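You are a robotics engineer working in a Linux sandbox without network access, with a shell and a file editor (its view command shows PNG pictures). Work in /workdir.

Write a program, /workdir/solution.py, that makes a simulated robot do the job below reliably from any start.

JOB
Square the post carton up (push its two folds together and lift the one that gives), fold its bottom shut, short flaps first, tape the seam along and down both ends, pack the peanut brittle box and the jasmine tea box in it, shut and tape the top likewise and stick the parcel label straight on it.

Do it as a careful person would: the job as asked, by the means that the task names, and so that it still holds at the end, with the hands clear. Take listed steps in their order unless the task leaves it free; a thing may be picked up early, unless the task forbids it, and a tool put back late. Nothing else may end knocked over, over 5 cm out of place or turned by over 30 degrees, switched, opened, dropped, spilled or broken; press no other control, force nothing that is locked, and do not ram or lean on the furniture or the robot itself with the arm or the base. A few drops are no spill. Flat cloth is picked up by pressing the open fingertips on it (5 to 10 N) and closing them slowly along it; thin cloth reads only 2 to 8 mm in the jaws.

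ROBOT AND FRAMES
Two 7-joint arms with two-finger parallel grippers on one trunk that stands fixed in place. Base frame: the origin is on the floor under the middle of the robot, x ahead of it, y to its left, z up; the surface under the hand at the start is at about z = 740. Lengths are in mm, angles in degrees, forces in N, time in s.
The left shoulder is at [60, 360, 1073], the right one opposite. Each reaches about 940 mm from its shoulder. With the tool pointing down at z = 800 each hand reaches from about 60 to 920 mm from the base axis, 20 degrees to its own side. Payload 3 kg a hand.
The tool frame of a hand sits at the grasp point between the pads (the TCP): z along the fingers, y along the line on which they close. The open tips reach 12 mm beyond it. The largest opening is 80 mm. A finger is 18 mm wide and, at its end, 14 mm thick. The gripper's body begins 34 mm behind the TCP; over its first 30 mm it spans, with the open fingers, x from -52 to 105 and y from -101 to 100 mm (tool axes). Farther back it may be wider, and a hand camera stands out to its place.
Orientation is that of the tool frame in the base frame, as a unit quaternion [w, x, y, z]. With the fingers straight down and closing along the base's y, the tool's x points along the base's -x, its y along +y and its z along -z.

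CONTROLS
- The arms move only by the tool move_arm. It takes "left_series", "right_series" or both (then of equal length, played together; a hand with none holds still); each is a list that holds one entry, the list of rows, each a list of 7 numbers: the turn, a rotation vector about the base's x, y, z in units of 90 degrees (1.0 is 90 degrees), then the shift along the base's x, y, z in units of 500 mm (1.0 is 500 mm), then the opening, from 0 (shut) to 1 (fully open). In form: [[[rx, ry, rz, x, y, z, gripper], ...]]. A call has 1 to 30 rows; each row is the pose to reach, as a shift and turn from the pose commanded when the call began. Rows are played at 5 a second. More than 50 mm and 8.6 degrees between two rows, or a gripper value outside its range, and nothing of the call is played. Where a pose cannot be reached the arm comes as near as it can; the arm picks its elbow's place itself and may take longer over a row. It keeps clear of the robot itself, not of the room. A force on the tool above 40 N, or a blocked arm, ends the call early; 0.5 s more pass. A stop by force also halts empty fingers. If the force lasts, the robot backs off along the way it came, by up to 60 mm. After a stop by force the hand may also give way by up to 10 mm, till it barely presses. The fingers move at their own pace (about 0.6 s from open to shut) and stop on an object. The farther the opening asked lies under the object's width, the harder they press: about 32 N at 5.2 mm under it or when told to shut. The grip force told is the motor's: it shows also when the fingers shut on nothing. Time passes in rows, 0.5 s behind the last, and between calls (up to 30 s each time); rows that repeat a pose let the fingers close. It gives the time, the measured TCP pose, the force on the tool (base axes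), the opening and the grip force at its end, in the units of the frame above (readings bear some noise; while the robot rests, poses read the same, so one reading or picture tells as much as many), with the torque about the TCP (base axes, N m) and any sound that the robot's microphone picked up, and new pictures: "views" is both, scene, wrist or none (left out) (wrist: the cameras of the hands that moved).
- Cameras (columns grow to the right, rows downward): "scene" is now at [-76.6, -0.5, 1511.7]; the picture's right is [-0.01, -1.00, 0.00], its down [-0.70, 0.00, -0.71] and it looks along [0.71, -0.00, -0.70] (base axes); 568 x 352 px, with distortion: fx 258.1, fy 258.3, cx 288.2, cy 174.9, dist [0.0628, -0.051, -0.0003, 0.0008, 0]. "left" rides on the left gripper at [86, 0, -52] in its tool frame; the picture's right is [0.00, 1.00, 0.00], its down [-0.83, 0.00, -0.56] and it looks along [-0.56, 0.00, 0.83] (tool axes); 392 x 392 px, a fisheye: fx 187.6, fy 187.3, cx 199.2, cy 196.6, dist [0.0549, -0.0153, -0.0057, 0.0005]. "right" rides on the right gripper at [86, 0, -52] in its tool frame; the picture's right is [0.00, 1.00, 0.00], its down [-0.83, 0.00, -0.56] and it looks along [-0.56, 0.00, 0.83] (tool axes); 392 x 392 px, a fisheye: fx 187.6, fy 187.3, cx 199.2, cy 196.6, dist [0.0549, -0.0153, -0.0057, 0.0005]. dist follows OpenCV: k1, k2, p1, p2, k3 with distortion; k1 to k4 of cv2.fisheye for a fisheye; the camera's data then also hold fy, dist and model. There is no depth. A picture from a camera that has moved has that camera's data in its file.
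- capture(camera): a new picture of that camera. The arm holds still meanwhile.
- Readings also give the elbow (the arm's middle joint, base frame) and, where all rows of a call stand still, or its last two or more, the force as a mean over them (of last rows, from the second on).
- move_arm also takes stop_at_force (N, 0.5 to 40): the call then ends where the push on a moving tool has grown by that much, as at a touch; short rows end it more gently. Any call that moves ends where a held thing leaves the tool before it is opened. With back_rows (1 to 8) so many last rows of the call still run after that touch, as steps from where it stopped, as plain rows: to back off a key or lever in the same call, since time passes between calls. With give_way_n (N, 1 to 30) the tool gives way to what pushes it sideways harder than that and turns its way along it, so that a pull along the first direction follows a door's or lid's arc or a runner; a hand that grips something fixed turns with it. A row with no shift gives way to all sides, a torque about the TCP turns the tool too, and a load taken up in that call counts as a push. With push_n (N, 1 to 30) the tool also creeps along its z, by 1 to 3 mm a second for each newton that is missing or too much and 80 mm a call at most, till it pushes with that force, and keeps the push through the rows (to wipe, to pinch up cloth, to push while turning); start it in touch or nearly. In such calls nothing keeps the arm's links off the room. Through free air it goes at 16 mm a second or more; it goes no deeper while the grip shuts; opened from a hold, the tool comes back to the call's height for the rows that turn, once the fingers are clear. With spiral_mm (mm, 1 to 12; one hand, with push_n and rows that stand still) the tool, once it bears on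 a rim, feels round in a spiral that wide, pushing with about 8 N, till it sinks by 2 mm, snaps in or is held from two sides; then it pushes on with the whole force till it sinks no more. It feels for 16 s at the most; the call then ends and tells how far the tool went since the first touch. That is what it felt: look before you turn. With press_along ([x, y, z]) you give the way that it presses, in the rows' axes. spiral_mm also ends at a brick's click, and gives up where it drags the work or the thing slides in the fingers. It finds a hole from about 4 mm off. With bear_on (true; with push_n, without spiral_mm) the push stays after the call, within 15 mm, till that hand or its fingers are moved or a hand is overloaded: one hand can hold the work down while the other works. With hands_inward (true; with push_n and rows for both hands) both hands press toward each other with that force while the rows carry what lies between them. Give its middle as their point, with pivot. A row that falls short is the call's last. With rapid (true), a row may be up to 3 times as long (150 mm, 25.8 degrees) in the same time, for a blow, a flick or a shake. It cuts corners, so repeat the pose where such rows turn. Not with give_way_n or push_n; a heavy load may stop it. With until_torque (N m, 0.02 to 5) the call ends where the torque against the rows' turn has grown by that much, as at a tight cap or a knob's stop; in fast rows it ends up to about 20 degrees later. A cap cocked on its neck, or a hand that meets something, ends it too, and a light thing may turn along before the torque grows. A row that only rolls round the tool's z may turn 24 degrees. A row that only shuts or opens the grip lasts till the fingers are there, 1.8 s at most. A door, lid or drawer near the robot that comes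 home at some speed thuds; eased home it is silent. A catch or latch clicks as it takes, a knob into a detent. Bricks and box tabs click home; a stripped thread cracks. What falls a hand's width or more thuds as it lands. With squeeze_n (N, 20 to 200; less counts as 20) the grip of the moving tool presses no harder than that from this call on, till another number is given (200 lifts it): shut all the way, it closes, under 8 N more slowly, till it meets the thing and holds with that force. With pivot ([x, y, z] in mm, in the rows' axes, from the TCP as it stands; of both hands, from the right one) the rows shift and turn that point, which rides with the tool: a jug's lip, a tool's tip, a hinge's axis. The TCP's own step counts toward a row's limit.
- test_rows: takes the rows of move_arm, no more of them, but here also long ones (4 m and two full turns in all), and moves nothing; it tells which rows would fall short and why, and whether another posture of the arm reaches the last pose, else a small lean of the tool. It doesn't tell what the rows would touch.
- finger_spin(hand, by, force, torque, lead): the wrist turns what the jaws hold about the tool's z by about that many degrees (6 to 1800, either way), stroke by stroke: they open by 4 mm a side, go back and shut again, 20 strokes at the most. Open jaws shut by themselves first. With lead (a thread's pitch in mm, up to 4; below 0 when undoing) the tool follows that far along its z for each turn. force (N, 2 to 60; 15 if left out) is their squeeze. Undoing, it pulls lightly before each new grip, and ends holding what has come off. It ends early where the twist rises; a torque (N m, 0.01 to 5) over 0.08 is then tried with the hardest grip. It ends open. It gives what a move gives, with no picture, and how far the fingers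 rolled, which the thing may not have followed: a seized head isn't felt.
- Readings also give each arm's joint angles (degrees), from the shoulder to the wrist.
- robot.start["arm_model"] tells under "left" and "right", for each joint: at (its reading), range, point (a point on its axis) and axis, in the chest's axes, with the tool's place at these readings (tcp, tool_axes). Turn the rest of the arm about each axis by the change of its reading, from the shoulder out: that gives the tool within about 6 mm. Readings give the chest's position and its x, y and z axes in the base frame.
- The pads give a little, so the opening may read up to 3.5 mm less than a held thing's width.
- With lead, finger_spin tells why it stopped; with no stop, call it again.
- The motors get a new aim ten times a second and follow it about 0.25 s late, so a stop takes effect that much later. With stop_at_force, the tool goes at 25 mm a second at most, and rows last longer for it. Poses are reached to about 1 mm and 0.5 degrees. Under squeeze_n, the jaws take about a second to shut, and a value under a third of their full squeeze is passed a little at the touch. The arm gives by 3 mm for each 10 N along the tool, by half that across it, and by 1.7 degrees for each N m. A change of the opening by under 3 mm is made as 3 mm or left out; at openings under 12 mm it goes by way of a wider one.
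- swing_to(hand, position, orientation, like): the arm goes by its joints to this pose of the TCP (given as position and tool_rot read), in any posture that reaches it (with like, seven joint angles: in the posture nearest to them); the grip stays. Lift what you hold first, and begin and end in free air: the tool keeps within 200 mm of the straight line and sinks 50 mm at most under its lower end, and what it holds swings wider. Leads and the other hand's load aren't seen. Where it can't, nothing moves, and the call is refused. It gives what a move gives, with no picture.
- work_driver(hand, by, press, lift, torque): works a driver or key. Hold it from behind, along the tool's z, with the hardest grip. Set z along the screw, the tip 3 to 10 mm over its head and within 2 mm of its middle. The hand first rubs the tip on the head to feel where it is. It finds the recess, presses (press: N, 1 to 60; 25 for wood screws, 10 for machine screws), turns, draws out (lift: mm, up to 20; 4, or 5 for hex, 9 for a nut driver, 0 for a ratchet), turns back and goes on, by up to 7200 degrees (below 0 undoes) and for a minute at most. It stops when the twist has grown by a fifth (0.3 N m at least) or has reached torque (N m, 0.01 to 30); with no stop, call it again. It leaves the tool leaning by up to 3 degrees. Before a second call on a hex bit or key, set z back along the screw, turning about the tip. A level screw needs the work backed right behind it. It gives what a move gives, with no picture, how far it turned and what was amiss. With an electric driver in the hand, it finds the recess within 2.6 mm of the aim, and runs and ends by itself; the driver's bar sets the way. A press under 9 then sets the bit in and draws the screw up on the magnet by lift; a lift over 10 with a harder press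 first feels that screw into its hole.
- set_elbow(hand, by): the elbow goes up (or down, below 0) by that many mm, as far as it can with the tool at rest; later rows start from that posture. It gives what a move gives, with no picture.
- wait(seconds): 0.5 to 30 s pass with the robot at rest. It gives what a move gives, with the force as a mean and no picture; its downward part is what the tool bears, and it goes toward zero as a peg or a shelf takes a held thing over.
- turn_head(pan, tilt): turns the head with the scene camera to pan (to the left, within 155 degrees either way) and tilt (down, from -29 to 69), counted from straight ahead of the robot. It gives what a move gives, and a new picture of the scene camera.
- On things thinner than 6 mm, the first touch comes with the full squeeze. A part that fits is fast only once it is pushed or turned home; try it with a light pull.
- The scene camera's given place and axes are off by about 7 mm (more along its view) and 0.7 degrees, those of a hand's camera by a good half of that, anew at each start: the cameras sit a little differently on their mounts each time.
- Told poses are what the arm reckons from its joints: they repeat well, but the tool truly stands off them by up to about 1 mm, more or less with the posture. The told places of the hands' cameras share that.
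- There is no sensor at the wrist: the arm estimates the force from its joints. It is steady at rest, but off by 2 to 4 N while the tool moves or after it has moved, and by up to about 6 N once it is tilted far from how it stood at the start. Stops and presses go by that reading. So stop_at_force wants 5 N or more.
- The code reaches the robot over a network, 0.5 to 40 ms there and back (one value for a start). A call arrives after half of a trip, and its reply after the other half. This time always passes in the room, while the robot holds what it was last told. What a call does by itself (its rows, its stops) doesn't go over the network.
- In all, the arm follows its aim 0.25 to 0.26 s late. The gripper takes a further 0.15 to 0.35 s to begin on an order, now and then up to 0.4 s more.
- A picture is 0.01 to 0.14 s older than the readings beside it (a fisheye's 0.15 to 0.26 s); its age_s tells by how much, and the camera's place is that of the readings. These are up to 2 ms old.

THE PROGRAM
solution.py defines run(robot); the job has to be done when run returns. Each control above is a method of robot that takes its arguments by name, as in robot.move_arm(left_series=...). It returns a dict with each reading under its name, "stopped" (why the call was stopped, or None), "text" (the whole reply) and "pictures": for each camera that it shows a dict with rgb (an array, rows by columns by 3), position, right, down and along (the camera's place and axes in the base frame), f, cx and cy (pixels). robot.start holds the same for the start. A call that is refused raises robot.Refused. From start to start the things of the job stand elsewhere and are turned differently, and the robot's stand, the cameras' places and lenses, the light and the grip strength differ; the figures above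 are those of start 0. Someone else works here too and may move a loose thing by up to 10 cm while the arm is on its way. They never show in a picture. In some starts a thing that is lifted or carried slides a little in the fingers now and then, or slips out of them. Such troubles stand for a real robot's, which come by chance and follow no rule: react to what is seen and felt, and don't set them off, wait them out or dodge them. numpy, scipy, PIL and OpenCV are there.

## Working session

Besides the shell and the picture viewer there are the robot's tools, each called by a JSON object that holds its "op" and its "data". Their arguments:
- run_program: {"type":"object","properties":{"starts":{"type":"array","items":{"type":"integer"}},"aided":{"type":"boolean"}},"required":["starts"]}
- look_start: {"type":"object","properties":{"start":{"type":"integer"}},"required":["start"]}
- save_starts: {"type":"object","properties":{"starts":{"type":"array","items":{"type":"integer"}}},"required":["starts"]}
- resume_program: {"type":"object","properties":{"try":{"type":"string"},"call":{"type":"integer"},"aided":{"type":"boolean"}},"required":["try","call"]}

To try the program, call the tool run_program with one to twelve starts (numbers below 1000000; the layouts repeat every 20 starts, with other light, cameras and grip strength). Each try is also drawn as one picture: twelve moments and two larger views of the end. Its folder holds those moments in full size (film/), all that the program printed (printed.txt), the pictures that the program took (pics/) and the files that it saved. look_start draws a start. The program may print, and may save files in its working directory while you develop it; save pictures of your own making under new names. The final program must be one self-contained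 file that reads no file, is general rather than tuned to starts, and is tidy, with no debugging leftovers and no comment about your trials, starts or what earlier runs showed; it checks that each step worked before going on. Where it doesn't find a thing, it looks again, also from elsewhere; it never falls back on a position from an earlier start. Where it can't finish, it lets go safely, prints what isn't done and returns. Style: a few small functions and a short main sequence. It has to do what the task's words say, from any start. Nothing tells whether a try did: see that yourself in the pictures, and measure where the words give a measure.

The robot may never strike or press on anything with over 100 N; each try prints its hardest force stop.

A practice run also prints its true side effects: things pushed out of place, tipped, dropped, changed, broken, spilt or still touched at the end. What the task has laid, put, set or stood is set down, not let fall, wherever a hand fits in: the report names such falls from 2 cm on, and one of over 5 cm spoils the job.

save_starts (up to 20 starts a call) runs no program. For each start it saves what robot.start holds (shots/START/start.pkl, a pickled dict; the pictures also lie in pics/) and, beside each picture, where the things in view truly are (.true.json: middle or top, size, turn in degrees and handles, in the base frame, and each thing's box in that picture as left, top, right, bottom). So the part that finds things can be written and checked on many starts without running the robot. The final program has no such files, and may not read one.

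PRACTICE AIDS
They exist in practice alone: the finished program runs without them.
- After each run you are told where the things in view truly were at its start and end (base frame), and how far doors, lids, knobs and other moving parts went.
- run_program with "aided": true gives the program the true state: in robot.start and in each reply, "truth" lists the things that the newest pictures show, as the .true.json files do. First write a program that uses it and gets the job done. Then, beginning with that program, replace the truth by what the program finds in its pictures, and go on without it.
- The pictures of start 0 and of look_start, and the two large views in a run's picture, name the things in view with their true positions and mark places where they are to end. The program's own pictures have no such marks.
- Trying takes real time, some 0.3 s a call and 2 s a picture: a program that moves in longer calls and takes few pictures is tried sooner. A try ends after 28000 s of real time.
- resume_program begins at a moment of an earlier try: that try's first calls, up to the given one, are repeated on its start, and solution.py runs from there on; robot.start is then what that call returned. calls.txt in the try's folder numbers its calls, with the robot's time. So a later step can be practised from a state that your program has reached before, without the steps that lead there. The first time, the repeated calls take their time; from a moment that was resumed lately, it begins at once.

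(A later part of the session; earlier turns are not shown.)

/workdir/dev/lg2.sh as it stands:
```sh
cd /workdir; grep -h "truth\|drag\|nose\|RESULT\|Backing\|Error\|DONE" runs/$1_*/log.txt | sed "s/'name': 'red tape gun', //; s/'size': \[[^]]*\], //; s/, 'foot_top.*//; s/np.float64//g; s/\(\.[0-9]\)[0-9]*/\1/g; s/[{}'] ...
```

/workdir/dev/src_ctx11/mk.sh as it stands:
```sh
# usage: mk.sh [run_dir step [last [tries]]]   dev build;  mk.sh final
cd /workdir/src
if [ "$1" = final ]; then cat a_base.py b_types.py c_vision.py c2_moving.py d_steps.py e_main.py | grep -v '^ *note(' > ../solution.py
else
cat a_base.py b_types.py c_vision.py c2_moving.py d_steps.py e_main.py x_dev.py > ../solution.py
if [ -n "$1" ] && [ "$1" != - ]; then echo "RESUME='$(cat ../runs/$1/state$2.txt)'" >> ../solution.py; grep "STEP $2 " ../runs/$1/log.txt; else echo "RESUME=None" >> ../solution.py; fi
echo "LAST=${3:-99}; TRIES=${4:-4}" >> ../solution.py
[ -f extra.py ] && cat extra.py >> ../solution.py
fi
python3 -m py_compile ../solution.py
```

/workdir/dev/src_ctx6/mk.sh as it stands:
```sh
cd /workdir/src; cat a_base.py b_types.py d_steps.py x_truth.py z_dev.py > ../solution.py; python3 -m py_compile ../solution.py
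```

{"op": "resume_program", "data": {"try": "133_start239", "call": 377, "aided": true}}

```text
start 239: the program ran to its end; ended at 3367 s after 1421 calls; force stops 2, the hardest at 40 N; side effects: none; picture: runs/146_start239/film.png
truly, at the start (base frame, mm): post carton middle [642.0, -225.0, 742.0], turned -90.0 degrees; peanut brittle box middle [614.0, 32.0, 758.0], turned -96.0 degrees; post carton inside top [597.0, -225.0, 818.0], turned -90.0 degrees; jasmine tea box middle [525.0, 179.0, 760.0], turned 162.0 degrees; parcel label middle [717.0, 30.0, 815.0], turned -90.0 degrees; post carton back bottom flap middle [553.0, -375.0, 751.0], turned to 0.0 degrees (shut 90.0, open 0.0); post carton back wall middle [642.0, -375.0, 751.0], turned to 178.0 degrees (shut 90.0, open 0.0); label feeder middle [743.0, 30.0, 777.0], turned -90.0 degrees; post carton back top flap middle [731.0, -375.0, 751.0], turned to 0.0 degrees (shut 90.0, open 0.0); post carton front bottom flap middle [553.0, -225.0, 742.0], turned to 0.0 degrees (shut 90.0, open 0.0); post carton left bottom flap middle [557.0, -190.0, 748.0], turned to 0.0 degrees (shut 90.0, open 0.0); red tape gun middle [651.0, -636.0, 769.0], turned 10.0 degrees; post carton left wall middle [642.0, -190.0, 748.0], turned to 2.0 degrees (shut 90.0, open 0.0); post carton front top flap middle [731.0, -225.0, 742.0], turned to 0.0 degrees (shut 90.0, open 0.0); post carton left top flap middle [727.0, -190.0, 748.0], turned to 0.0 degrees (shut 90.0, open 0.0)
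truly, at the end (base frame, mm): post carton middle [610.0, -308.0, 792.0], turned -172.0 degrees; jasmine tea box middle [598.0, -236.0, 799.0], turned 98.0 degrees; parcel label middle [717.0, 30.0, 815.0], turned -90.0 degrees; red tape gun middle [653.0, -635.0, 769.0], turned 10.0 degrees; post carton front top flap middle [606.0, -278.0, 866.0], turned to 52.5 degrees (shut 90.0, open 0.0)
truly, parts that move: post carton back bottom flap turns from 90 (shut) to 0 (open) degrees: 0 at the start, 0 to 90 on the way, 90 at the end; post carton back wall turns from 90 (shut) to 0 (open) degrees: 178 at the start, 90.1 to 178 on the way, 90.2 at the end; post carton back top flap turns from 90 (shut) to 0 (open) degrees: 0 at the start, -8.1 to 90.3 on the way, 52.6 at the end; post carton front bottom flap turns from 90 (shut) to 0 (open) degrees: 0 at the start, 0 to 90 on the way, 90 at the end; post carton left bottom flap turns from 90 (shut) to 0 (open) degrees: 0 at the start, 0 to 89.7 on the way, 89.7 at the end; post carton left wall turns from 90 (shut) to 0 (open) degrees: 2 at the start, 2 to 89.9 on the way, 89.8 at the end; post carton front top flap turns from 90 (shut) to 0 (open) degrees: 0 at the start, -9.8 to 90.3 on the way, 52.5 at the end; post carton left top flap turns from 90 (shut) to 0 (open) degrees: 0 at the start, 0 to 121.2 on the way, 87.2 at the end
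#637 Backing off: a pose is out of reach
#1587 Backing off: the gun does not come to lie flat
#1798 DONE 3367.4
```

```bash
sh /workdir/dev/lg2.sh 146 | head -70
```

```text
#481 truth centre: [791, -346, 802], yaw: -171, tilt: 90
#490 drag [ 749.6 -351.   799.3] 45.8 45.8
#515 truth centre: [802, -438, 789], yaw: -131, tilt: 90
#523 drag [ 778.9 -465.4  797.4] 75.9 69.7
#550 truth centre: [812, -432, 789], yaw: -125, tilt: 90
#558 drag [ 793.4 -460.3  804.4] 61.4 55.2
#585 truth centre: [792, -485, 817], yaw: -126, tilt: 90
#593 drag [ 778.4 -513.4  785.1] 57.1 27.6
#620 truth centre: [533, -560, 827], yaw: -70, tilt: 90
#628 drag [ 540.2 -580.9  796.8] 10.3 5.8
#637 Backing off: a pose is out of reach
#657 truth centre: [566, -633, 827], yaw: -12, tilt: 90
#665 drag [ 588.8 -639.1  789.4] 52 6.9
#692 truth centre: [553, -756, 769], yaw: 25, tilt: 0
#715 RESULT 0 13 True 257
#759 truth centre: [758, -385, 767], yaw: -15, tilt: 176
#768 drag [ 792.5 -402.5  766.9] 53.7 47.5
#793 truth centre: [558, -623, 767], yaw: -12, tilt: 175
#812 nose 1031.1
#832 RESULT 1 9 True 96
#876 truth centre: [662, -440, 806], yaw: -77, tilt: 150
#893 nose 1031.5
#912 RESULT 2 10 True 59
#956 truth centre: [678, -477, 789], yaw: -169, tilt: 90
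#964 drag [ 641.4 -483.4  801.6] 102.6 89.9
#991 truth centre: [710, -475, 789], yaw: -142, tilt: 90
#999 drag [ 680.3 -496.4  801.5] 92.3 90.1
#1026 truth centre: [746, -510, 789], yaw: -156, tilt: 90
#1034 drag [ 715.3 -523.5  799.7] 93.9 89
#1061 truth centre: [754, -562, 789], yaw: -173, tilt: 90
#1069 drag [ 719.3 -565.4  803.1] 97.2 93.2
#1096 truth centre: [657, -495, 769], yaw: -144, tilt: 0
#1116 nose 979
#1136 RESULT 3 11 True 203
#1180 truth centre: [696, -397, 816], yaw: -85, tilt: 90
#1188 drag [ 699.7 -428.1  792. ] 89.3 30.8
#1215 truth centre: [472, -603, 781], yaw: -13, tilt: 90
#1223 drag [ 500.9 -608.9  801.7] 139.5 139.5
#1248 truth centre: [487, -592, 781], yaw: -35, tilt: 90
#1256 drag [ 512.1 -609.4  801.2] 139 129.1
#1283 truth centre: [515, -690, 769], yaw: -17, tilt: 0
#1306 RESULT 4 10 True 149
#1349 RESULT 5 13 True 22
#1393 truth centre: [802, -322, 789], yaw: -156, tilt: 90
#1402 drag [ 767.3 -339.   801.3] 52.2 52.2
#1429 truth centre: [838, -442, 789], yaw: -137, tilt: 90
#1437 drag [ 811.6 -467.3  795.4] 43.2 37
#1464 truth centre: [847, -455, 789], yaw: -131, tilt: 90
#1472 drag [ 824.2 -482.6  793. ] 28.4 26.3
#1499 truth centre: [855, -451, 789], yaw: -126, tilt: 90
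#1507 drag [ 832.  -477.8  796.4] 21.6 18.3
#1534 truth centre: [831, -504, 817], yaw: -134, tilt: 90
#1542 drag [ 815.9 -534.4  778.6] 21.3 21.3
#1569 truth centre: [526, -496, 789], yaw: -76, tilt: 90
#1578 drag [ 534.3 -533.5  804.5] 84.9 83.3
#1587 Backing off: the gun does not come to lie flat
#1605 truth centre: [554, -556, 817], yaw: -104, tilt: 90
#1613 drag [ 545.3 -585.8  792.9] 129.8 31.7
#1640 truth centre: [445, -639, 769], yaw: -73, tilt: 0
#1659 nose 990.1
#1679 RESULT 6 13 True 309
#1723 truth centre: [529, -410, 789], yaw: -170, tilt: 90
#1732 drag [ 489.2 -415.9  799.4] 66.6 66.6
#1759 truth centre: [540, -470, 767], yaw: -174, tilt: 176
#1779 nose 1028.1
#1798 RESULT 7 12 True 98
#1798 DONE 3367.4
```

```bash
cd /workdir; ls; ls src dev; wc -l src/*.py; cat src/mk.sh
```

```text
__pycache__
dev
log.txt
pics
runs
shots
solution.py
src
start0
dev:
all.sh
brief.sh
c1.py
c2.py
c3.py
c4.py
c4b.py
c5.py
c6.py
c7.py
c8.py
cam.py
crop.py
drops.sh
dry.py
dry2.py
ev.py
extra_far.py
farx.sh
fg.py
fg2.py
final_099.py
final_100.py
final_125.py
fl.py
g1.py
g2.py
gun2.py
gun3.py
gunset.py
k1.py
k10.py
k2.py
k3.py
k4.py
k5.py
k6.py
k7.py
k8.py
k9.py
kin.py
last.py
lay.py
lg.sh
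lg2.sh
lib0.py
lib1.py
mont.py
nearx.sh
off.py
p1.py
reg.py
reg2.py
rep.sh
res.sh
sg.py
sq.py
sqx.sh
src_ctx11
src_ctx15
src_ctx6
sub.py
sv.py
sw.py
t1.py
t2.py
t3.py
t4.py
t5.py
t6.py
tails.py
tp.py
v.py
ver.py
views.sh
world.py
z1.py
z2.py
z3.py

src:
a_base.py
b_types.py
c2_moving.py
c_vision.py
d_steps.py
e_main.py
mk.sh
x_dev.py
x_truth.py
z_dev.py
z_whole.py
  268 src/a_base.py
   35 src/b_types.py
  340 src/c2_moving.py
  287 src/c_vision.py
  744 src/d_steps.py
   49 src/e_main.py
   60 src/x_dev.py
   61 src/x_truth.py
   36 src/z_dev.py
   20 src/z_whole.py
 1900 total
# usage: mk.sh [run_dir step [last [tries]]]   dev build;  mk.sh final
cd /workdir/src
body() { cat a_base.py; for f in b_types.py c_vision.py c2_moving.py d_steps.py e_main.py; do echo; echo; cat $f; done; }
squeeze() { python3 -c "import sys,re; sys.stdout.write(re.sub(r'\n{4,}', '\n\n\n', sys.stdin.read()))"; }
if [ "$1" = final ]; then body | grep -v '^ *note(' | squeeze > ../solution.py
else
body > ../solution.py; cat x_dev.py >> ../solution.py
if [ -n "$1" ] && [ "$1" != - ]; then echo "RESUME='$(cat ../runs/$1/state$2.txt)'" >> ../solution.py; grep "STEP $2 " ../runs/$1/log.txt; else echo "RESUME=None" >> ../solution.py; fi
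echo "LAST=${3:-99}; TRIES=${4:-7}" >> ../solution.py
[ -f extra.py ] && cat extra.py >> ../solution.py
fi
python3 -m py_compile ../solution.py
```

```bash
cd /workdir/src; cat a_base.py b_types.py
```

```text
"""Squares up a post carton, shuts and tapes its bottom, packs it, shuts and tapes its top, and labels it.

Lengths are in mm and angles in degrees. A pose is (position, rotation matrix, opening in mm) of a hand.
"""
import re
from collections import namedtuple
from functools import partial
from itertools import product

import cv2
import numpy as np
from numpy.linalg import norm
from scipy.ndimage import map_coordinates
from scipy.optimize import least_squares
from scipy.spatial.transform import Rotation

HANDS = ("left", "right")
X, Y, Z = np.eye(3)
TABLE = 740.0
BOARD = 3.5                         # thickness of the card
LENGTH, WIDTH, DEPTH = 220.0, 150.0, 101.0
FLAP = 75.0
END, SIDE = 111.5, 76.75            # from the carton's middle to the hinges of its short and long flaps
SHORT_DROP = 4.0                    # the short flaps hinge that much nearer to the middle of the walls
FLAPS = ("left", "right", "near", "far")
BOTTOM_UP = TABLE + FLAP + DEPTH + 1    # heights of the upper hinges
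UPRIGHT = TABLE + BOARD / 2 + DEPTH
TIP = 12.0                          # the fingertips reach that far beyond the TCP


class Failed(Exception):
    """A step did not work."""


# ---------------------------------------------------------------- geometry

def vec(*values):
    return np.array(values, float)


def unit(v):
    return np.asarray(v, float) / norm(v)


def sin(angle):
    return np.sin(np.radians(angle))


def cos(angle):
    return np.cos(np.radians(angle))


def turn(axis, angle):
    return Rotation.from_rotvec(unit(axis) * np.radians(angle)).as_matrix()


def heading(yaw):
    """The level directions along and to the left of a yaw."""
    return vec(cos(yaw), sin(yaw), 0), vec(-sin(yaw), cos(yaw), 0)


def bearing(v):
    return np.degrees(np.arctan2(v[1], v[0]))


def tool(z, y):
    """The tool's rotation with the fingers along z, closing along y."""
    z = unit(z)
    y = unit(y - z * np.dot(y, z))
    return np.column_stack([np.cross(y, z), y, z])


def put(spot, rotation, point, opening=None):
    """The pose that puts a spot of the hand (tool frame) at a point."""
    return point - rotation @ vec(*spot), rotation, opening


def shifted(pose, shift):
    return (pose[0] + shift, *pose[1:])


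def opened(pose, opening):
    return pose[0], pose[1], opening


# ---------------------------------------------------------------- the arms

DOWN = tool(-Z, Y)
CLEAR = 1090.0                      # at this height a hand is clear of everything on the table
LENS = 86, 0, -52
SHOULDER = {"left": vec(60, 360, 1073), "right": vec(60, -360, 1073)}
PARKED = {"left": (vec(380, 330, 1120), DOWN, None), "right": (vec(380, -560, 1120), DOWN, None)}
POSTURE = {                         # joint angles that keep each task away from the joints' ends
    "left parked": [0, -43, 0, 150, 0, 73, 0], "right parked": [-30, -32, 0, 142, 0, 69, -30],
    "pinch": [80, 45, -10, 105, -115, 70, 68], "fold": [19, 42, 16, 96, 108, 61, -144],
    "hold seam": [89, 44, -39, 85, -21, 37, 78], "hold side": [43, 44, 0, 81, 59, 35, -91],
    "above": [-15, 0, 15, 118, 22, 66, 78], "pinch side": [75, 25, -10, 121, -106, 74, -30],
    "left clamp": [16, 25, 16, 119, 113, 66, -150], "right clamp": [-8, 22, -21, 124, 70, 111, -151],
    "left spread": [52, 33, -11, 89, 42, 43, -73], "right spread": [35, 4, -38, 127, 40, 57, -117],
    "stick label": [48, 36, 3, 100, -61, 32, 11], "pinch label": [45, 25, -5, 115, -100, 45, 45],
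    "pack": [65, 15, -35, 112, 45, 50, 100], "rim": [50, 33, -5, 75, -10, 60, 55],
}


def as_row(pose, origin):
    """A pose in the units of move_arm."""
    turned = Rotation.from_matrix(pose[1] @ origin[1].T).as_rotvec()
    return np.r_[turned / (np.pi / 2), (pose[0] - origin[0]) / 500, pose[2] / 80].tolist()


class Arms:
    """Plays waypoints on the robot and keeps track of what was commanded."""

    def __init__(self, robot):
        self.robot, self.state = robot, robot.start
        self.pose = {hand: (*self.measured(hand), min(80.0, self.width(hand))) for hand in HANDS}
        self.taken = {}             # for a hand that holds something, the pose and posture in which it took it
        self.unplayed = {}          # the rest of a move that was stopped

    def measured(self, hand):
        w, x, y, z = self.state[hand + "_tool_rot"]
        return vec(*self.state[hand + "_position"]), Rotation.from_quat([x, y, z, w]).as_matrix()

    def width(self, hand):
        return self.state[hand + "_grip_width"]

    def rows(self, waypoints, step, swivel):
        """Even rows through the waypoints; the hands pass theirs together."""
        now = {hand: self.pose[hand] for hand in waypoints}
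        rows = {hand: [] for hand in waypoints}
        for k in range(max(map(len, waypoints.values()))):
            legs = {}
            for hand, poses in waypoints.items():
                p, r, opening = poses[min(k, len(poses) - 1)]
                legs[hand] = p - now[hand][0], Rotation.from_matrix(r @ now[hand][1].T).as_rotvec(), opening
            count = max(max(norm(d) / step, np.degrees(norm(v)) / swivel) for d, v, _ in legs.values())
            for hand, (d, v, opening) in legs.items():
                p, r, before = now[hand]
                opening = before if opening is None else opening
                for t in np.linspace(0, 1, max(1, int(np.ceil(count))) + 1)[1:]:
                    now[hand] = p + d * t, Rotation.from_rotvec(v * t).as_matrix() @ r, opening
                    rows[hand].append(now[hand])
        return rows

    def move(self, step=40.0, swivel=7.5, hold=0, left=None, right=None, **options):
        """Moves through a pose or a list of poses for each hand. Returns why it ended early, or None."""
        waypoints = {hand: poses if isinstance(poses, list) else [poses]
                     for hand, poses in zip(HANDS, (left, right)) if poses is not None}
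        rows = {hand: r + r[-1:] * hold for hand, r in self.rows(waypoints, step, swivel).items()}
        for first in range(0, len(next(iter(rows.values()))), 30):
            series = {}
            for hand in rows:
                part = rows[hand][first:first + 30]
                series[hand + "_series"] = [[as_row(pose, self.pose[hand]) for pose in part]]
                self.pose[hand] = part[-1]
            self.state = self.robot.move_arm(views="none", **series, **options)
            reason = self.state["stopped"] or self.shortfall()
            if reason or "push_n" in options:
                for hand in HANDS if reason else rows:
                    self.pose[hand] = (*self.measured(hand), self.pose[hand][2])
            if reason:
                row = re.search(r"in row (\d+)", reason)
                self.unplayed = {hand: rows[hand][first + (int(row[1]) - 1 if row else 0):] for hand in rows}
                return reason
        return None

    def shortfall(self):
        misses = re.findall(r"short by ([\d.]+) mm and ([\d.]+) degrees", self.state["text"])
        return "a pose is out of reach" if any(float(mm) > 6 or float(angle) > 4 for mm, angle in misses) else None

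    def go(self, **arguments):
        """A move that has to reach its end."""
        reason = self.move(**arguments)
        if reason:
            raise Failed(reason)

    def go_through(self, bearing_down=0, **arguments):
        """A move that goes on after a jolt. A jolt also ends the left hand's bearing down, so that is renewed."""
        for _ in range(3):
            reason = self.move(**arguments)
            if not reason:
                return
            if "limit" not in reason:
                break
            arguments.update(self.unplayed)
            if bearing_down:
                self.bear_down("left", bearing_down)
        raise Failed(reason)

    def rise(self, hand, height, **arguments):
        """Straight up to that height, unless the hand is higher."""
        if self.pose[hand][0][2] < height - 1:
            self.go(**{hand: shifted(self.pose[hand], Z * (height - self.pose[hand][0][2]))}, **arguments)

    def touch(self, hand, pose, force=6):
        """Creeps toward the pose until the hand touches. Returns how far short of the pose that was."""
        reason = self.move(step=3, stop_at_force=force, **{hand: pose})
        if not reason or "force" not in reason:
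            raise Failed(reason or "the %s hand touched nothing" % hand)
        return norm(self.pose[hand][0] - pose[0])

    def bear_down(self, hand, force):
        self.go(hold=8, push_n=force, press_along=[0, 0, -1], bear_on=True, **{hand: self.pose[hand]})

    def grip(self, hand, opening, squeeze=200):
        self.taken.pop(hand, None)
        self.move(hold=3, squeeze_n=squeeze, **{hand: opened(self.pose[hand], opening)})

    def holds(self, hand, force=2):
        return self.width(hand) > 1.5 and self.state[hand + "_gripper_force"] > force

    def take(self, hand, name, thinnest, thickest, openings=(0,)):
        """Grips a thing; one that could be crushed, by steps and no further than it takes to hold it."""
        grasp = self.pose[hand]
        for opening in openings:
            self.grip(hand, opening, 20 if opening else 200)
            if self.holds(hand, 5.5):
                break
        if not (self.holds(hand) and thinnest < self.width(hand) < thickest):
            self.grip(hand, grasp[2])
            raise Failed("the %s is not between the fingers" % name)
        self.taken[hand] = grasp, list(self.state[hand + "_joint angles"])

    def swing(self, hand, pose, like):
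        """Goes to the pose by the joints, in the posture nearest to the angles given. Where there is no way, the hand
        goes by its parking place, and where the swing to that is too wide, it first goes part of it."""
        if pose[2] is not None and pose[2] != self.pose[hand][2]:
            self.grip(hand, pose[2])
        for _ in range(8):
            if self.swung(hand, pose, like):
                return
            if not self.swung(hand, PARKED[hand], POSTURE[hand + " parked"]):
                self.edge_home(hand)
        raise Failed("the %s hand finds no way" % hand)

    def edge_home(self, hand):
        """Turns each joint part of the way to its parked angle, and keeps the hand high."""
        now = vec(*self.state[hand + "_joint angles"])
        for share in 1 / 2, 1 / 4, 1 / 8:
            angles = now + (POSTURE[hand + " parked"] - now) * share
            position, rotation = self.reached(hand, angles)
            position[2] = max(position[2], self.pose[hand][0][2], CLEAR)
            if self.swung(hand, (position, rotation), angles.tolist()):
                return

    def reached(self, hand, angles):
        """The hand's position and rotation at these joint angles."""
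        model = self.robot.start["arm_model"][hand]
        position, rotation = vec(*model["tcp"]), np.transpose(model["tool_axes"])
        for point, axis, change in reversed([*zip(model["point"], model["axis"], angles - model["at"])]):
            position, rotation = point + turn(axis, change) @ (position - point), turn(axis, change) @ rotation
        return position + self.state["chest position"], rotation

    def swung(self, hand, pose, like):
        x, y, z, w = map(float, Rotation.from_matrix(pose[1]).as_quat())
        try:
            self.state = self.robot.swing_to(hand=hand, position=pose[0].tolist(), orientation=[w, x, y, z], like=like)
        except self.robot.Refused:
            return False
        self.pose[hand] = (*self.measured(hand), self.pose[hand][2])
        if self.state["stopped"]:
            raise Failed(self.state["stopped"])
        return True

    def picture(self, camera):
        return self.robot.capture(camera=camera)["pictures"][camera]


class Carton(namedtuple("Carton", "middle yaw hinge skew flaps", defaults=(90.0, (0.0, 0.0, 0.0, 0.0)))):
    """The standing carton: its middle on the floor plan, the yaw of its seam, the height of its long flaps' hinges,
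    the angle between its walls, and how far the left, right, near and far flap are folded in."""

    @property
    def along(self):
        return heading(self.yaw)[0]

    @property
    def across(self):
        return heading(self.yaw)[1]

    def at(self, x, y, z):
        return self.middle + self.along * x + self.across * y + Z * (self.hinge + z)

    def folded(self, **angles):
        return self._replace(flaps=tuple(angles.get(name, angle) for name, angle in zip(FLAPS, self.flaps)))


class Thing(namedtuple("Thing", "middle yaw size")):
    """An upright block on the table."""

    def outline(self):
        steps = np.linspace(-0.5, 0.5, 9)
        ring = [(a, b, 0) for t in steps for s in (-0.5, 0.5) for a, b in ((t, s), (s, t))]
        return self.middle + (np.array(ring) * self.size) @ turn(Z, self.yaw).T + Z * TABLE

    def gap(self, points):
        """How near the points come to it; below zero they are in it. Heights are sure, so they count fourfold."""
        local = (points - self.middle) @ turn(Z, self.yaw)
        outside = np.abs(local[:, :2]) - vec(*self.size[:2]) / 2
        aside = norm(np.maximum(outside, 0), axis=1) + np.minimum(outside.max(axis=1), 0)
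        return np.maximum(aside, 4 * (local[:, 2] - TABLE - self.size[2])).min()
```

```bash
cd /workdir/src; sed -n 1,380p d_steps.py
```

```text
# ---------------------------------------------------------------- squaring up

def slide(arms, start, goal):
    """Drags the flat carton under two fingertips. A place is (middle, yaw)."""
    def hands(place, height):
        ahead, left = heading(place[1])
        return {hand: (place[0] + spot + Z * (TABLE + height), tool(-Z, ahead), 0)
                for hand, spot in zip(HANDS, (left * 165 - ahead * nearer, -left * 130))}

    nearer = np.clip(stretch("left", (start[0] + heading(start[1])[1] * 165 + Z * TABLE, DOWN)) - 755, 0, 90)
    arms.go(**hands(start, 130))
    arms.go(step=20, **hands(start, 32))
    arms.go(step=4, hold=2, **hands(start, 19))
    arms.go(step=8, swivel=2, hold=2, **hands(goal, 19))
    arms.go(step=20, **hands(goal, 120))


def raise_walls(arms, middle, yaw):
    """Pushes the folds together, lifts the right one and bends the walls past square so that they stay up."""
    ahead, left = heading(yaw)
    upright = tool(-Z, ahead)
    by_left = middle + left * 200 + Z * (TABLE + 14), upright, 0
    by_right = middle - left * 201 + Z * (TABLE + 15), upright, 0
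    arms.go(left=shifted(by_left, Z * 90), right=shifted(by_right, Z * 90))
    arms.go(left=shifted(by_left, Z * 10), right=shifted(by_right, Z * 10), step=20)
    arms.go(left=by_left, right=by_right, step=4, hold=1)
    arms.touch("right", shifted(by_right, left * 40), 7)
    arms.go(left=shifted(by_left, -left * 12), right=shifted(arms.pose["right"], left * 12 + Z * 12), step=3, hold=2)

    def heel(angle):        # the left fold moves right as the walls rise, which makes room for the left hand
        return middle + left * (191 - min(80, WIDTH * (1 - cos(angle)))) + Z * (TABLE + BOARD)

    def crest(angle):       # the right fold
        return heel(angle) - left * (LENGTH + WIDTH * cos(angle) + BOARD * sin(angle)) + Z * WIDTH * sin(angle)

    def stop(angle, press=0):           # beside the left fold
        lean = np.interp(angle, [42, 72], [0, 28])
        inward, up = lean / 3 * cos(angle) - BOARD * sin(angle) + press, lean / 3 * sin(angle) - 0.5
        return put((-9, 0, TIP), turn(ahead, -lean) @ upright, heel(angle) - left * inward + Z * up)

    def anchor(angle, press=0):         # on the foot of the left wall
        wall, outward = Z * sin(angle) - left * cos(angle), Z * cos(angle) + left * sin(angle)
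        point = heel(angle) + wall * 12 + outward * (BOARD - press)
        return put((-9, 0, TIP), turn(ahead, -np.interp(angle, [40, 70], [0, 30])) @ upright, point)

    def lifter(angle, press=0):
        return put((9, 0, TIP), upright, crest(angle) + left * press - Z * 3)

    def fork(angle, press=0, away=0):   # the open fingers stand astride the right fold
        away += max(0, 14 * (np.tan(np.radians(max(0, angle - 90))) - np.tan(np.radians(12))))
        point = crest(angle) + left * (70 / cos(12) - away) + Z * (BOARD - press)
        return put((0, 35, TIP), tool(left * sin(12) - Z * cos(12), left), point, 70)

    def squeeze(angle):
        return np.interp(angle, [8, 20, 40], [12, 3, 2])

    def weight(angle):
        return np.interp(angle, [16, 30, 60, 72, 100, 115], [0, -2, -2, 4, 4, 0])

    angles = [6, 8, 10, 13, 16, 20, 25, 30, 35, 40, 45, 50, 55, 58]
    arms.go(left=[stop(a, squeeze(a)) for a in angles], right=[lifter(a, squeeze(a)) for a in angles], step=7, hold=1)
    angles = np.linspace(52, 16, 8)
    arms.go(left=[stop(a) for a in angles], right=[lifter(a) for a in angles])
    arms.go(left=[shifted(stop(16), left * 2 + Z * 12), anchor(14, -3), anchor(14, 1)], step=6, hold=1)
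    off, on = lifter(16, -12), fork(11, 0, 14)
    arms.go(right=[off, shifted(off, Z * 90), shifted(on, Z * 90), shifted(on, Z * 30)])
    arms.go(right=[on, fork(11)], step=6)
    angles = np.r_[np.linspace(15, 55, 11), np.linspace(59, 73, 5)]
    arms.go(left=[anchor(a, 1.5) for a in angles], right=[fork(a, weight(a)) for a in angles], step=6, hold=1)
    angles = np.linspace(76, 93, 6)
    arms.go_through(left=[shifted(anchor(73, 1.5), left * 85 * (cos(73) - cos(a))) for a in angles],
                    right=[fork(a, weight(a)) for a in angles], step=5, hold=1)
    p, r, _ = arms.pose["left"]
    arms.go(left=[(p + left * 10 + Z * 40, r, 0), (p + left * 30 + Z * 130, upright, 0),
                  (p + left * 150 + Z * 250, upright, 0)], step=30)
    for _ in range(2):
        arms.go(right=[fork(a, weight(a)) for a in np.linspace(96, 133, 10)], step=7, hold=10)
        arms.go(right=[fork(a, np.interp(a, [100, 130], [-2, 0])) for a in np.linspace(130, 92, 8)], hold=1)
    easing = [fork(a, np.interp(a, [84, 90], [-8, -4])) for a in np.linspace(90, 75, 6)]
    arms.go(right=easing + [fork(75, -60, 10)], hold=1, step=10)


def square_up(arms, eyes):
    place = squaring_place(eyes)
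    for _ in range(4):
        middle, yaw, skew = eyes.lying()
        if skew > 65:
            return
        if norm(middle - place[0]) > 12 or abs(yaw - place[1]) > 3:
            slide(arms, (middle, yaw), place)
            eyes.flat = vec(*place[0][:2], place[1], skew)
        else:
            raise_walls(arms, middle, yaw)
            eyes.flat = vec(*middle[:2], yaw, 86)
        park(arms, "left")
    raise Failed("the carton's walls do not stand")


def pinch_flap(arms, pinch, hover, like):
    arms.swing("left", shifted(pinch, hover), like)
    arms.go(left=[shifted(pinch, -pinch[1][:, 2] * 45), pinch], step=15)
    arms.take("left", "flap", 1.5, 7)


def set_carton_down(arms, pose):
    arms.go(left=shifted(pose, Z * 12), step=20)
    arms.touch("left", shifted(pose, -Z * 12), 5)
    arms.grip("left", 32)
    park(arms, "left")


def stand_up(arms, eyes, goal):
    """Takes the lying carton by its upper flap and stands it bottom up at the goal (middle, yaw)."""
    middle, yaw, skew = eyes.lying()
    ahead, left = heading(yaw)
    edge = middle - left * WIDTH / 2 * cos(skew) - ahead * (DEPTH / 2 + FLAP) + Z * (TABLE + 5.5 + WIDTH * sin(skew))
    hold = tool(turn(Z, -15) @ ahead, Z)
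    point = edge + ahead * 10
    park(arms, "right")
    pinch_flap(arms, (point, hold, 40), -hold[:, 2] * 60 + Y * 60 + Z * 80, POSTURE["pinch"])
    along, across = heading(goal[1])
    quarter = goal[1] + 90 - yaw
    rim = goal[0] + across * SIDE + along * WIDTH / 2 * cos(skew) + Z * (TABLE + 2 * FLAP + DEPTH - 10)

    def tipped(point, angle, swung):
        return point, turn(Z, swung) @ turn(left, angle) @ hold, 0

    arms.go(left=[tipped(point + Z * 40, 0, 0), tipped(point + Z * 150 + left * 30, 25, 0),
                  tipped(point + Z * 210 + left * 60, 60, 20), tipped(rim + Z * 90, 90, quarter)])
    set_carton_down(arms, tipped(rim, 90, quarter))
    eyes.standing(Carton(*goal, BOTTOM_UP, 85))


def recentre(arms, eyes, goal):
    """Carries the carton by its upright left flap to the goal, unless it stands there."""
    def by_flap(box, opening):
        return box.at(0, SIDE, FLAP - 10), tool(box.along * sin(15) - Z * cos(15), box.across), opening

    box = eyes.standing()
    if norm(box.middle - goal[0]) < 10 and abs(box.yaw - goal[1]) < 4:
        return box
    park(arms, "right")
    pinch_flap(arms, by_flap(box, 50), Z * 70, POSTURE["rim"])
    placed_box = box._replace(middle=goal[0], yaw=goal[1])
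    arms.go(left=shifted(by_flap(box, 0), Z * 12), step=6)
    set_carton_down(arms, by_flap(placed_box, 0))
    return eyes.standing(placed_box.folded(left=0))


# ---------------------------------------------------------------- folding an end shut

HOLDING = 22                        # N with which the left hand holds the carton while it is taped


def crease_short(arms, box, end):
    """Rolls a short flap (end 1: far, -1: near) over under a fingertip on its edge."""
    rotation = leaning(box.along, 20)

    def on_edge(angle, lift=0):
        point = box.at(end * (END - FLAP * sin(angle)), 10, FLAP * cos(angle) + 1.5 * sin(angle) - SHORT_DROP + lift)
        return put((-9, -end * 47, TIP), rotation, point, 80)

    arms.go(right=on_edge(0, 50))
    arms.go(right=on_edge(0, 9), step=20)
    felt = arms.touch("right", on_edge(0, -10)) - 12
    arms.go(right=[on_edge(a, felt * cos(a)) for a in np.linspace(0, 93, 16)], hold=2)
    arms.go(right=[on_edge(a, felt * cos(a)) for a in np.linspace(93, 40, 6)] + [on_edge(37, 60)], hold=1)


def overbend_short(arms, box, end):
    """Presses a creased short flap into the carton, so that it springs back less."""
    rotation = tool(-Z * cos(10) - box.along * end * sin(10), box.along)

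    def on_face(angle, lift=0):
        radius, spot = (43, 54) if angle < 80 else (29, 40)
        point = box.at(end * (END - radius * sin(angle) + 1.75 * cos(angle)), 0,
                       radius * cos(angle) + 1.75 * sin(angle) - SHORT_DROP + lift)
        return put((0, -end * spot, TIP), rotation, point, 80)

    arms.go(right=on_face(48, 100))
    arms.go(right=on_face(48, 6), step=20)
    arms.go(right=[on_face(a) for a in np.linspace(48, 126, 14)], hold=5)
    arms.go(right=[on_face(a) for a in np.linspace(126, 60, 10)], hold=1)
    arms.go(right=on_face(60, 110))


def fold_left_flap(arms, box):
    """The long flaps jam on raised short ones, so the right hand keeps those down until the left flap traps them."""
    def on_shorts(lift):
        return put((-9, 0, TIP), leaning(box.along, 20), box.at(0, 4, lift - SHORT_DROP), 80)

    def on_edge(angle, lift=0, away=0):
        point = box.at(-92, SIDE - FLAP * sin(angle) + away, FLAP * cos(angle) + 1.75 * sin(angle) + lift)
        return put((9, 47, TIP - 10), from_side(box.along, 1, np.interp(angle, [45, 85], [0, 25])), point, 80)

    start = box.flaps[0]
    arms.swing("left", on_edge(start, 70, 90), POSTURE["fold"])
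    arms.go(right=on_shorts(130))
    arms.go(right=on_shorts(42), step=15)
    arms.go(right=on_shorts(1), step=5, hold=2)
    arms.go(left=[on_edge(start, 30), on_edge(start, 10)], step=20)
    felt = arms.touch("left", on_edge(start, -10)) - 12.5
    arms.go(left=[on_edge(a, np.interp(a, [15, 35], [felt, 0])) for a in np.arange(start, 44, 3)], hold=2)
    arms.go(right=[on_shorts(30), on_shorts(160)], step=12)
    arms.go(left=[on_edge(a) for a in np.linspace(45, 91, 12)], hold=2)
    arms.go(left=[on_edge(a) for a in np.linspace(90, 30, 9)] + [on_edge(30, 40, 40), on_edge(30, 120, 160)])


def fold_right_flap(arms, box):
    def on_edge(angle, lift=0):
        point = box.at(0, FLAP * sin(angle) - SIDE, FLAP * cos(angle) + 1.75 * sin(angle) + lift)
        return put((np.interp(angle, [60, 90], [0, -3]), 0, TIP), leaning(box.along, 20), point, 80)

    start = box.flaps[1]
    arms.go(right=on_edge(start, 50))
    arms.go(right=on_edge(start, 12), step=15)
    felt = arms.touch("right", on_edge(start, -8)) - 11
    angles = np.arange(start, 91, 4)
    arms.go(right=[on_edge(a, np.interp(a, [15, 35, 80, 90], [felt, -1, 0, 2])) for a in angles], hold=2)
    arms.go(right=[on_edge(a) for a in np.linspace(90, 30, 9)] + [on_edge(30, 80)])


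def hold_seam(arms, box):
    """The left hand presses both long flaps shut at the near end."""
    def astride(lift, opening):
        rotation = tool(box.along * sin(50) - Z * cos(50), box.across)
        return put((9, 0, TIP), rotation, box.at(-65, 0, 1.75 + lift), opening)

    arms.swing("left", shifted(astride(130, 76), -box.along * 60), POSTURE["hold seam"])
    arms.go(left=astride(80, 76))
    arms.go(left=astride(55, 76), step=15)
    arms.go(left=[astride(*a) for a in ((40, 70), (30, 56), (20, 46), (10, 40), (2, 40), (-5, 40))], step=4, hold=2)
    arms.bear_down("left", HOLDING)
    if arms.pose["left"][0][2] > astride(5, 40)[0][2]:
        raise Failed("the flaps do not lie flat")


def shut(arms, eyes, goal):
    """Folds the flaps that still stand, the short ones first, and leaves the left hand holding them down."""
    def stands(flap):
        return eyes.box.flaps[FLAPS.index(flap)] < 22

    def check(flap, **angles):
        eyes.standing(eyes.box.folded(**angles))
        if stands(flap):
            raise Failed("the %s flap still stands" % flap)

    eyes.standing()
    if stands("left"):
        for flap, end in ("near", -1), ("far", 1):
            if stands(flap):
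                crease_short(arms, eyes.box, end)
                check(flap, **{flap: 47})
        for flap, end in ("near", -1), ("far", 1):
            overbend_short(arms, eyes.box, end)
            check(flap, **{flap: 66})
        fold_left_flap(arms, recentre(arms, eyes, goal))
        check("left", left=44, near=85, far=85)
    if stands("right"):
        fold_right_flap(arms, eyes.box)
        check("right", left=40, right=45)
    hold_seam(arms, eyes.box)
    return eyes.standing(eyes.box.folded(left=90, right=90, near=90, far=90))


# ---------------------------------------------------------------- handling the gun

HANDLE_END = vec(-141, -17, 29)
OPEN_SPOT = vec(600, -640, 0)       # on the free part of the table, to the right of the work


def take_gun(arms, eyes):
    gun = eyes.thing(GUN)
    arms.go(right=shifted(gun_grasp(gun), Z * 50))
    arms.go(right=gun_grasp(gun), step=5, stop_at_force=12)
    arms.take("right", GUN, 18, 26)
    eyes.gun_home = eyes.gun_home or gun
    return gun


def gun_place(eyes, at_work):
    """Where the gun was found; during the work farther right, if it would be in the carton's way there."""
    home = eyes.gun_home or eyes.things[GUN]
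    return home._replace(middle=home.middle - Y * 170) if at_work and home.middle[1] > -500 else home


def lay_gun_down(arms, eyes, place):
    set_down(arms, "right", gun_grasp(place))
    eyes.things[GUN] = place


def leeway(eyes, pose):
    """The least of the right hand's margins at a pose: to the things round it, of its reach and of its wrist's turn."""
    others = [*eyes.obstacles(GUN), Thing(vec(np.polyval(eyes.leaflet, -270) + 75, -270, 0),
                                          -bearing((1, eyes.leaflet[0])), (150, 460, 265))]
    if eyes.box:
        others.append(Thing(eyes.box.middle, eyes.box.yaw, (2 * END, 2 * SIDE, eyes.box.hinge - TABLE)))
    return min(room(pose, others), 765 - stretch("right", pose), 155 - abs(overhand("right", pose)[6] + 45))


def come_down(arms, pose):
    above = within_reach("right", at_height(pose, CLEAR))
    arms.swing("right", above, overhand("right", above))
    arms.go(right=pose, step=5, stop_at_force=12)


def drag_gun(arms, eyes, position, rotation):
    """Presses on the gun's roll, draws it out into the open and turns it ahead. One on its edge is tipped over."""
    def path(yaw):
        return [put((0, 0, TIP), leaning(heading(yaw + change)[0], -10), vec(*point[:2], roll[2] + 25), opening)
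                for point, change in ((roll, 0), (aside, 0), (OPEN_SPOT, swivel), (tipped, swivel))]

    def worst(poses):
        return min(room(poses[0], handle) + 10, *(leeway(eyes, pose) for pose in poses))

    roll, points = position + rotation @ HUB, position + grid(range(-150, -49, 20), [-17], 29)[0] @ rotation.T
    handle = [Thing(point * (1, 1, 0), 0, (30, 30, point[2] + 15 - TABLE)) for point in points]
    aside = roll - (eyes.box.across if eyes.box else Y) * max(0, roll[1] - OPEN_SPOT[1] - 150)
    tipped, swivel = OPEN_SPOT - rotation[:, 2] * 70, np.clip(-bearing(rotation[:, 0]), -70, 70)
    opening = 40 if abs(rotation[2, 2]) > 0.9 else 0
    press, *poses = max(map(path, range(0, 360, 15)), key=worst)
    note("drag", roll, leeway(eyes, press), worst([press]+poses))
    if leeway(eyes, press) < 0:
        raise Failed("the gun lies where the hand cannot get at it")
    come_down(arms, shifted(press, Z * 50))
    arms.touch("right", shifted(press, -Z * 15))
    for pose in poses:
        arms.move(right=at_height(pose, arms.pose["right"][0][2]), step=12, swivel=5, push_n=12, press_along=[0, 0, -1])
    arms.rise("right", CLEAR)


def relay_gun(arms, eyes, grasp, side):
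    """Lifts the gun by the end of its handle, so that it swings head down in the jaws, and lays it down hub up."""
    def laying(height, angle):
        position = end + ahead * 290 * cos(angle) + Z * (height - end[2]) * cos(angle)
        return position, turn(left, -45 * cos(angle)) @ tool(-Z, left * side), 0

    come_down(arms, grasp)
    arms.take("right", GUN, 18, 26)
    gun = Thing(OPEN_SPOT, -40, KINDS[GUN].size)
    (ahead, left), end = heading(gun.yaw), gun.middle + turn(Z, gun.yaw) @ HANDLE_END + Z * TABLE
    arms.go(right=within_reach("right", at_height(opened(grasp, 0), 1290)), step=15)
    high = at_height(laying(0, 90), 1290)
    arms.swing("right", high, overhand("right", high))
    arms.go(right=[within_reach("right", laying(1200, 0)), laying(1070, 0)], step=20, swivel=4)
    arms.touch("right", laying(930, 0))
    height = arms.pose["right"][0][2]
    note("nose", height)
    arms.move(right=[laying(height, angle) for angle in range(10, 91, 5)], step=10, hold=2)
    arms.grip("right", 50)
    eyes.things[GUN] = gun


def ready_gun(arms, eyes):
    """The gun, lying flat with room for the hand. One that has fallen is first made to lie so."""
    for _ in range(6):
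        if eyes.gun_in_place():
            return eyes.things[GUN]
        position, rotation = eyes.gun_anywhere()
        gun = Thing(position * (1, 1, 0), bearing(rotation[:, 0]), KINDS[GUN].size)
        flat = rotation[2, 2] > 0.97 and position[2] < TABLE + 12
        if flat and abs(gun.yaw) < 70 and leeway(eyes, gun_grasp(gun)) > 5:
            eyes.things[GUN] = gun
            return gun
        grasps = {side: (position + rotation @ HANDLE_END, tool(-Z, rotation[:, 1] * side), 50) for side in (1, -1)}
        side = max(grasps, key=lambda side: leeway(eyes, grasps[side]))
        note("ease", [leeway(eyes, g) for g in grasps.values()], rotation[2, 1])
        if abs(rotation[2, 1]) < 0.42 and leeway(eyes, grasps[side]) > 8:
            relay_gun(arms, eyes, grasps[side], side)
        else:
            drag_gun(arms, eyes, position, rotation)
    raise Failed("the gun does not come to lie flat")


def move_gun(arms, eyes, at_work):
    """Lays the gun in its place, unless it lies there."""
    def misplaced():
        gun, place = ready_gun(arms, eyes), gun_place(eyes, at_work)
        return norm(gun.middle - place.middle) > 20 or abs(gun.yaw - place.yaw) > 10
```

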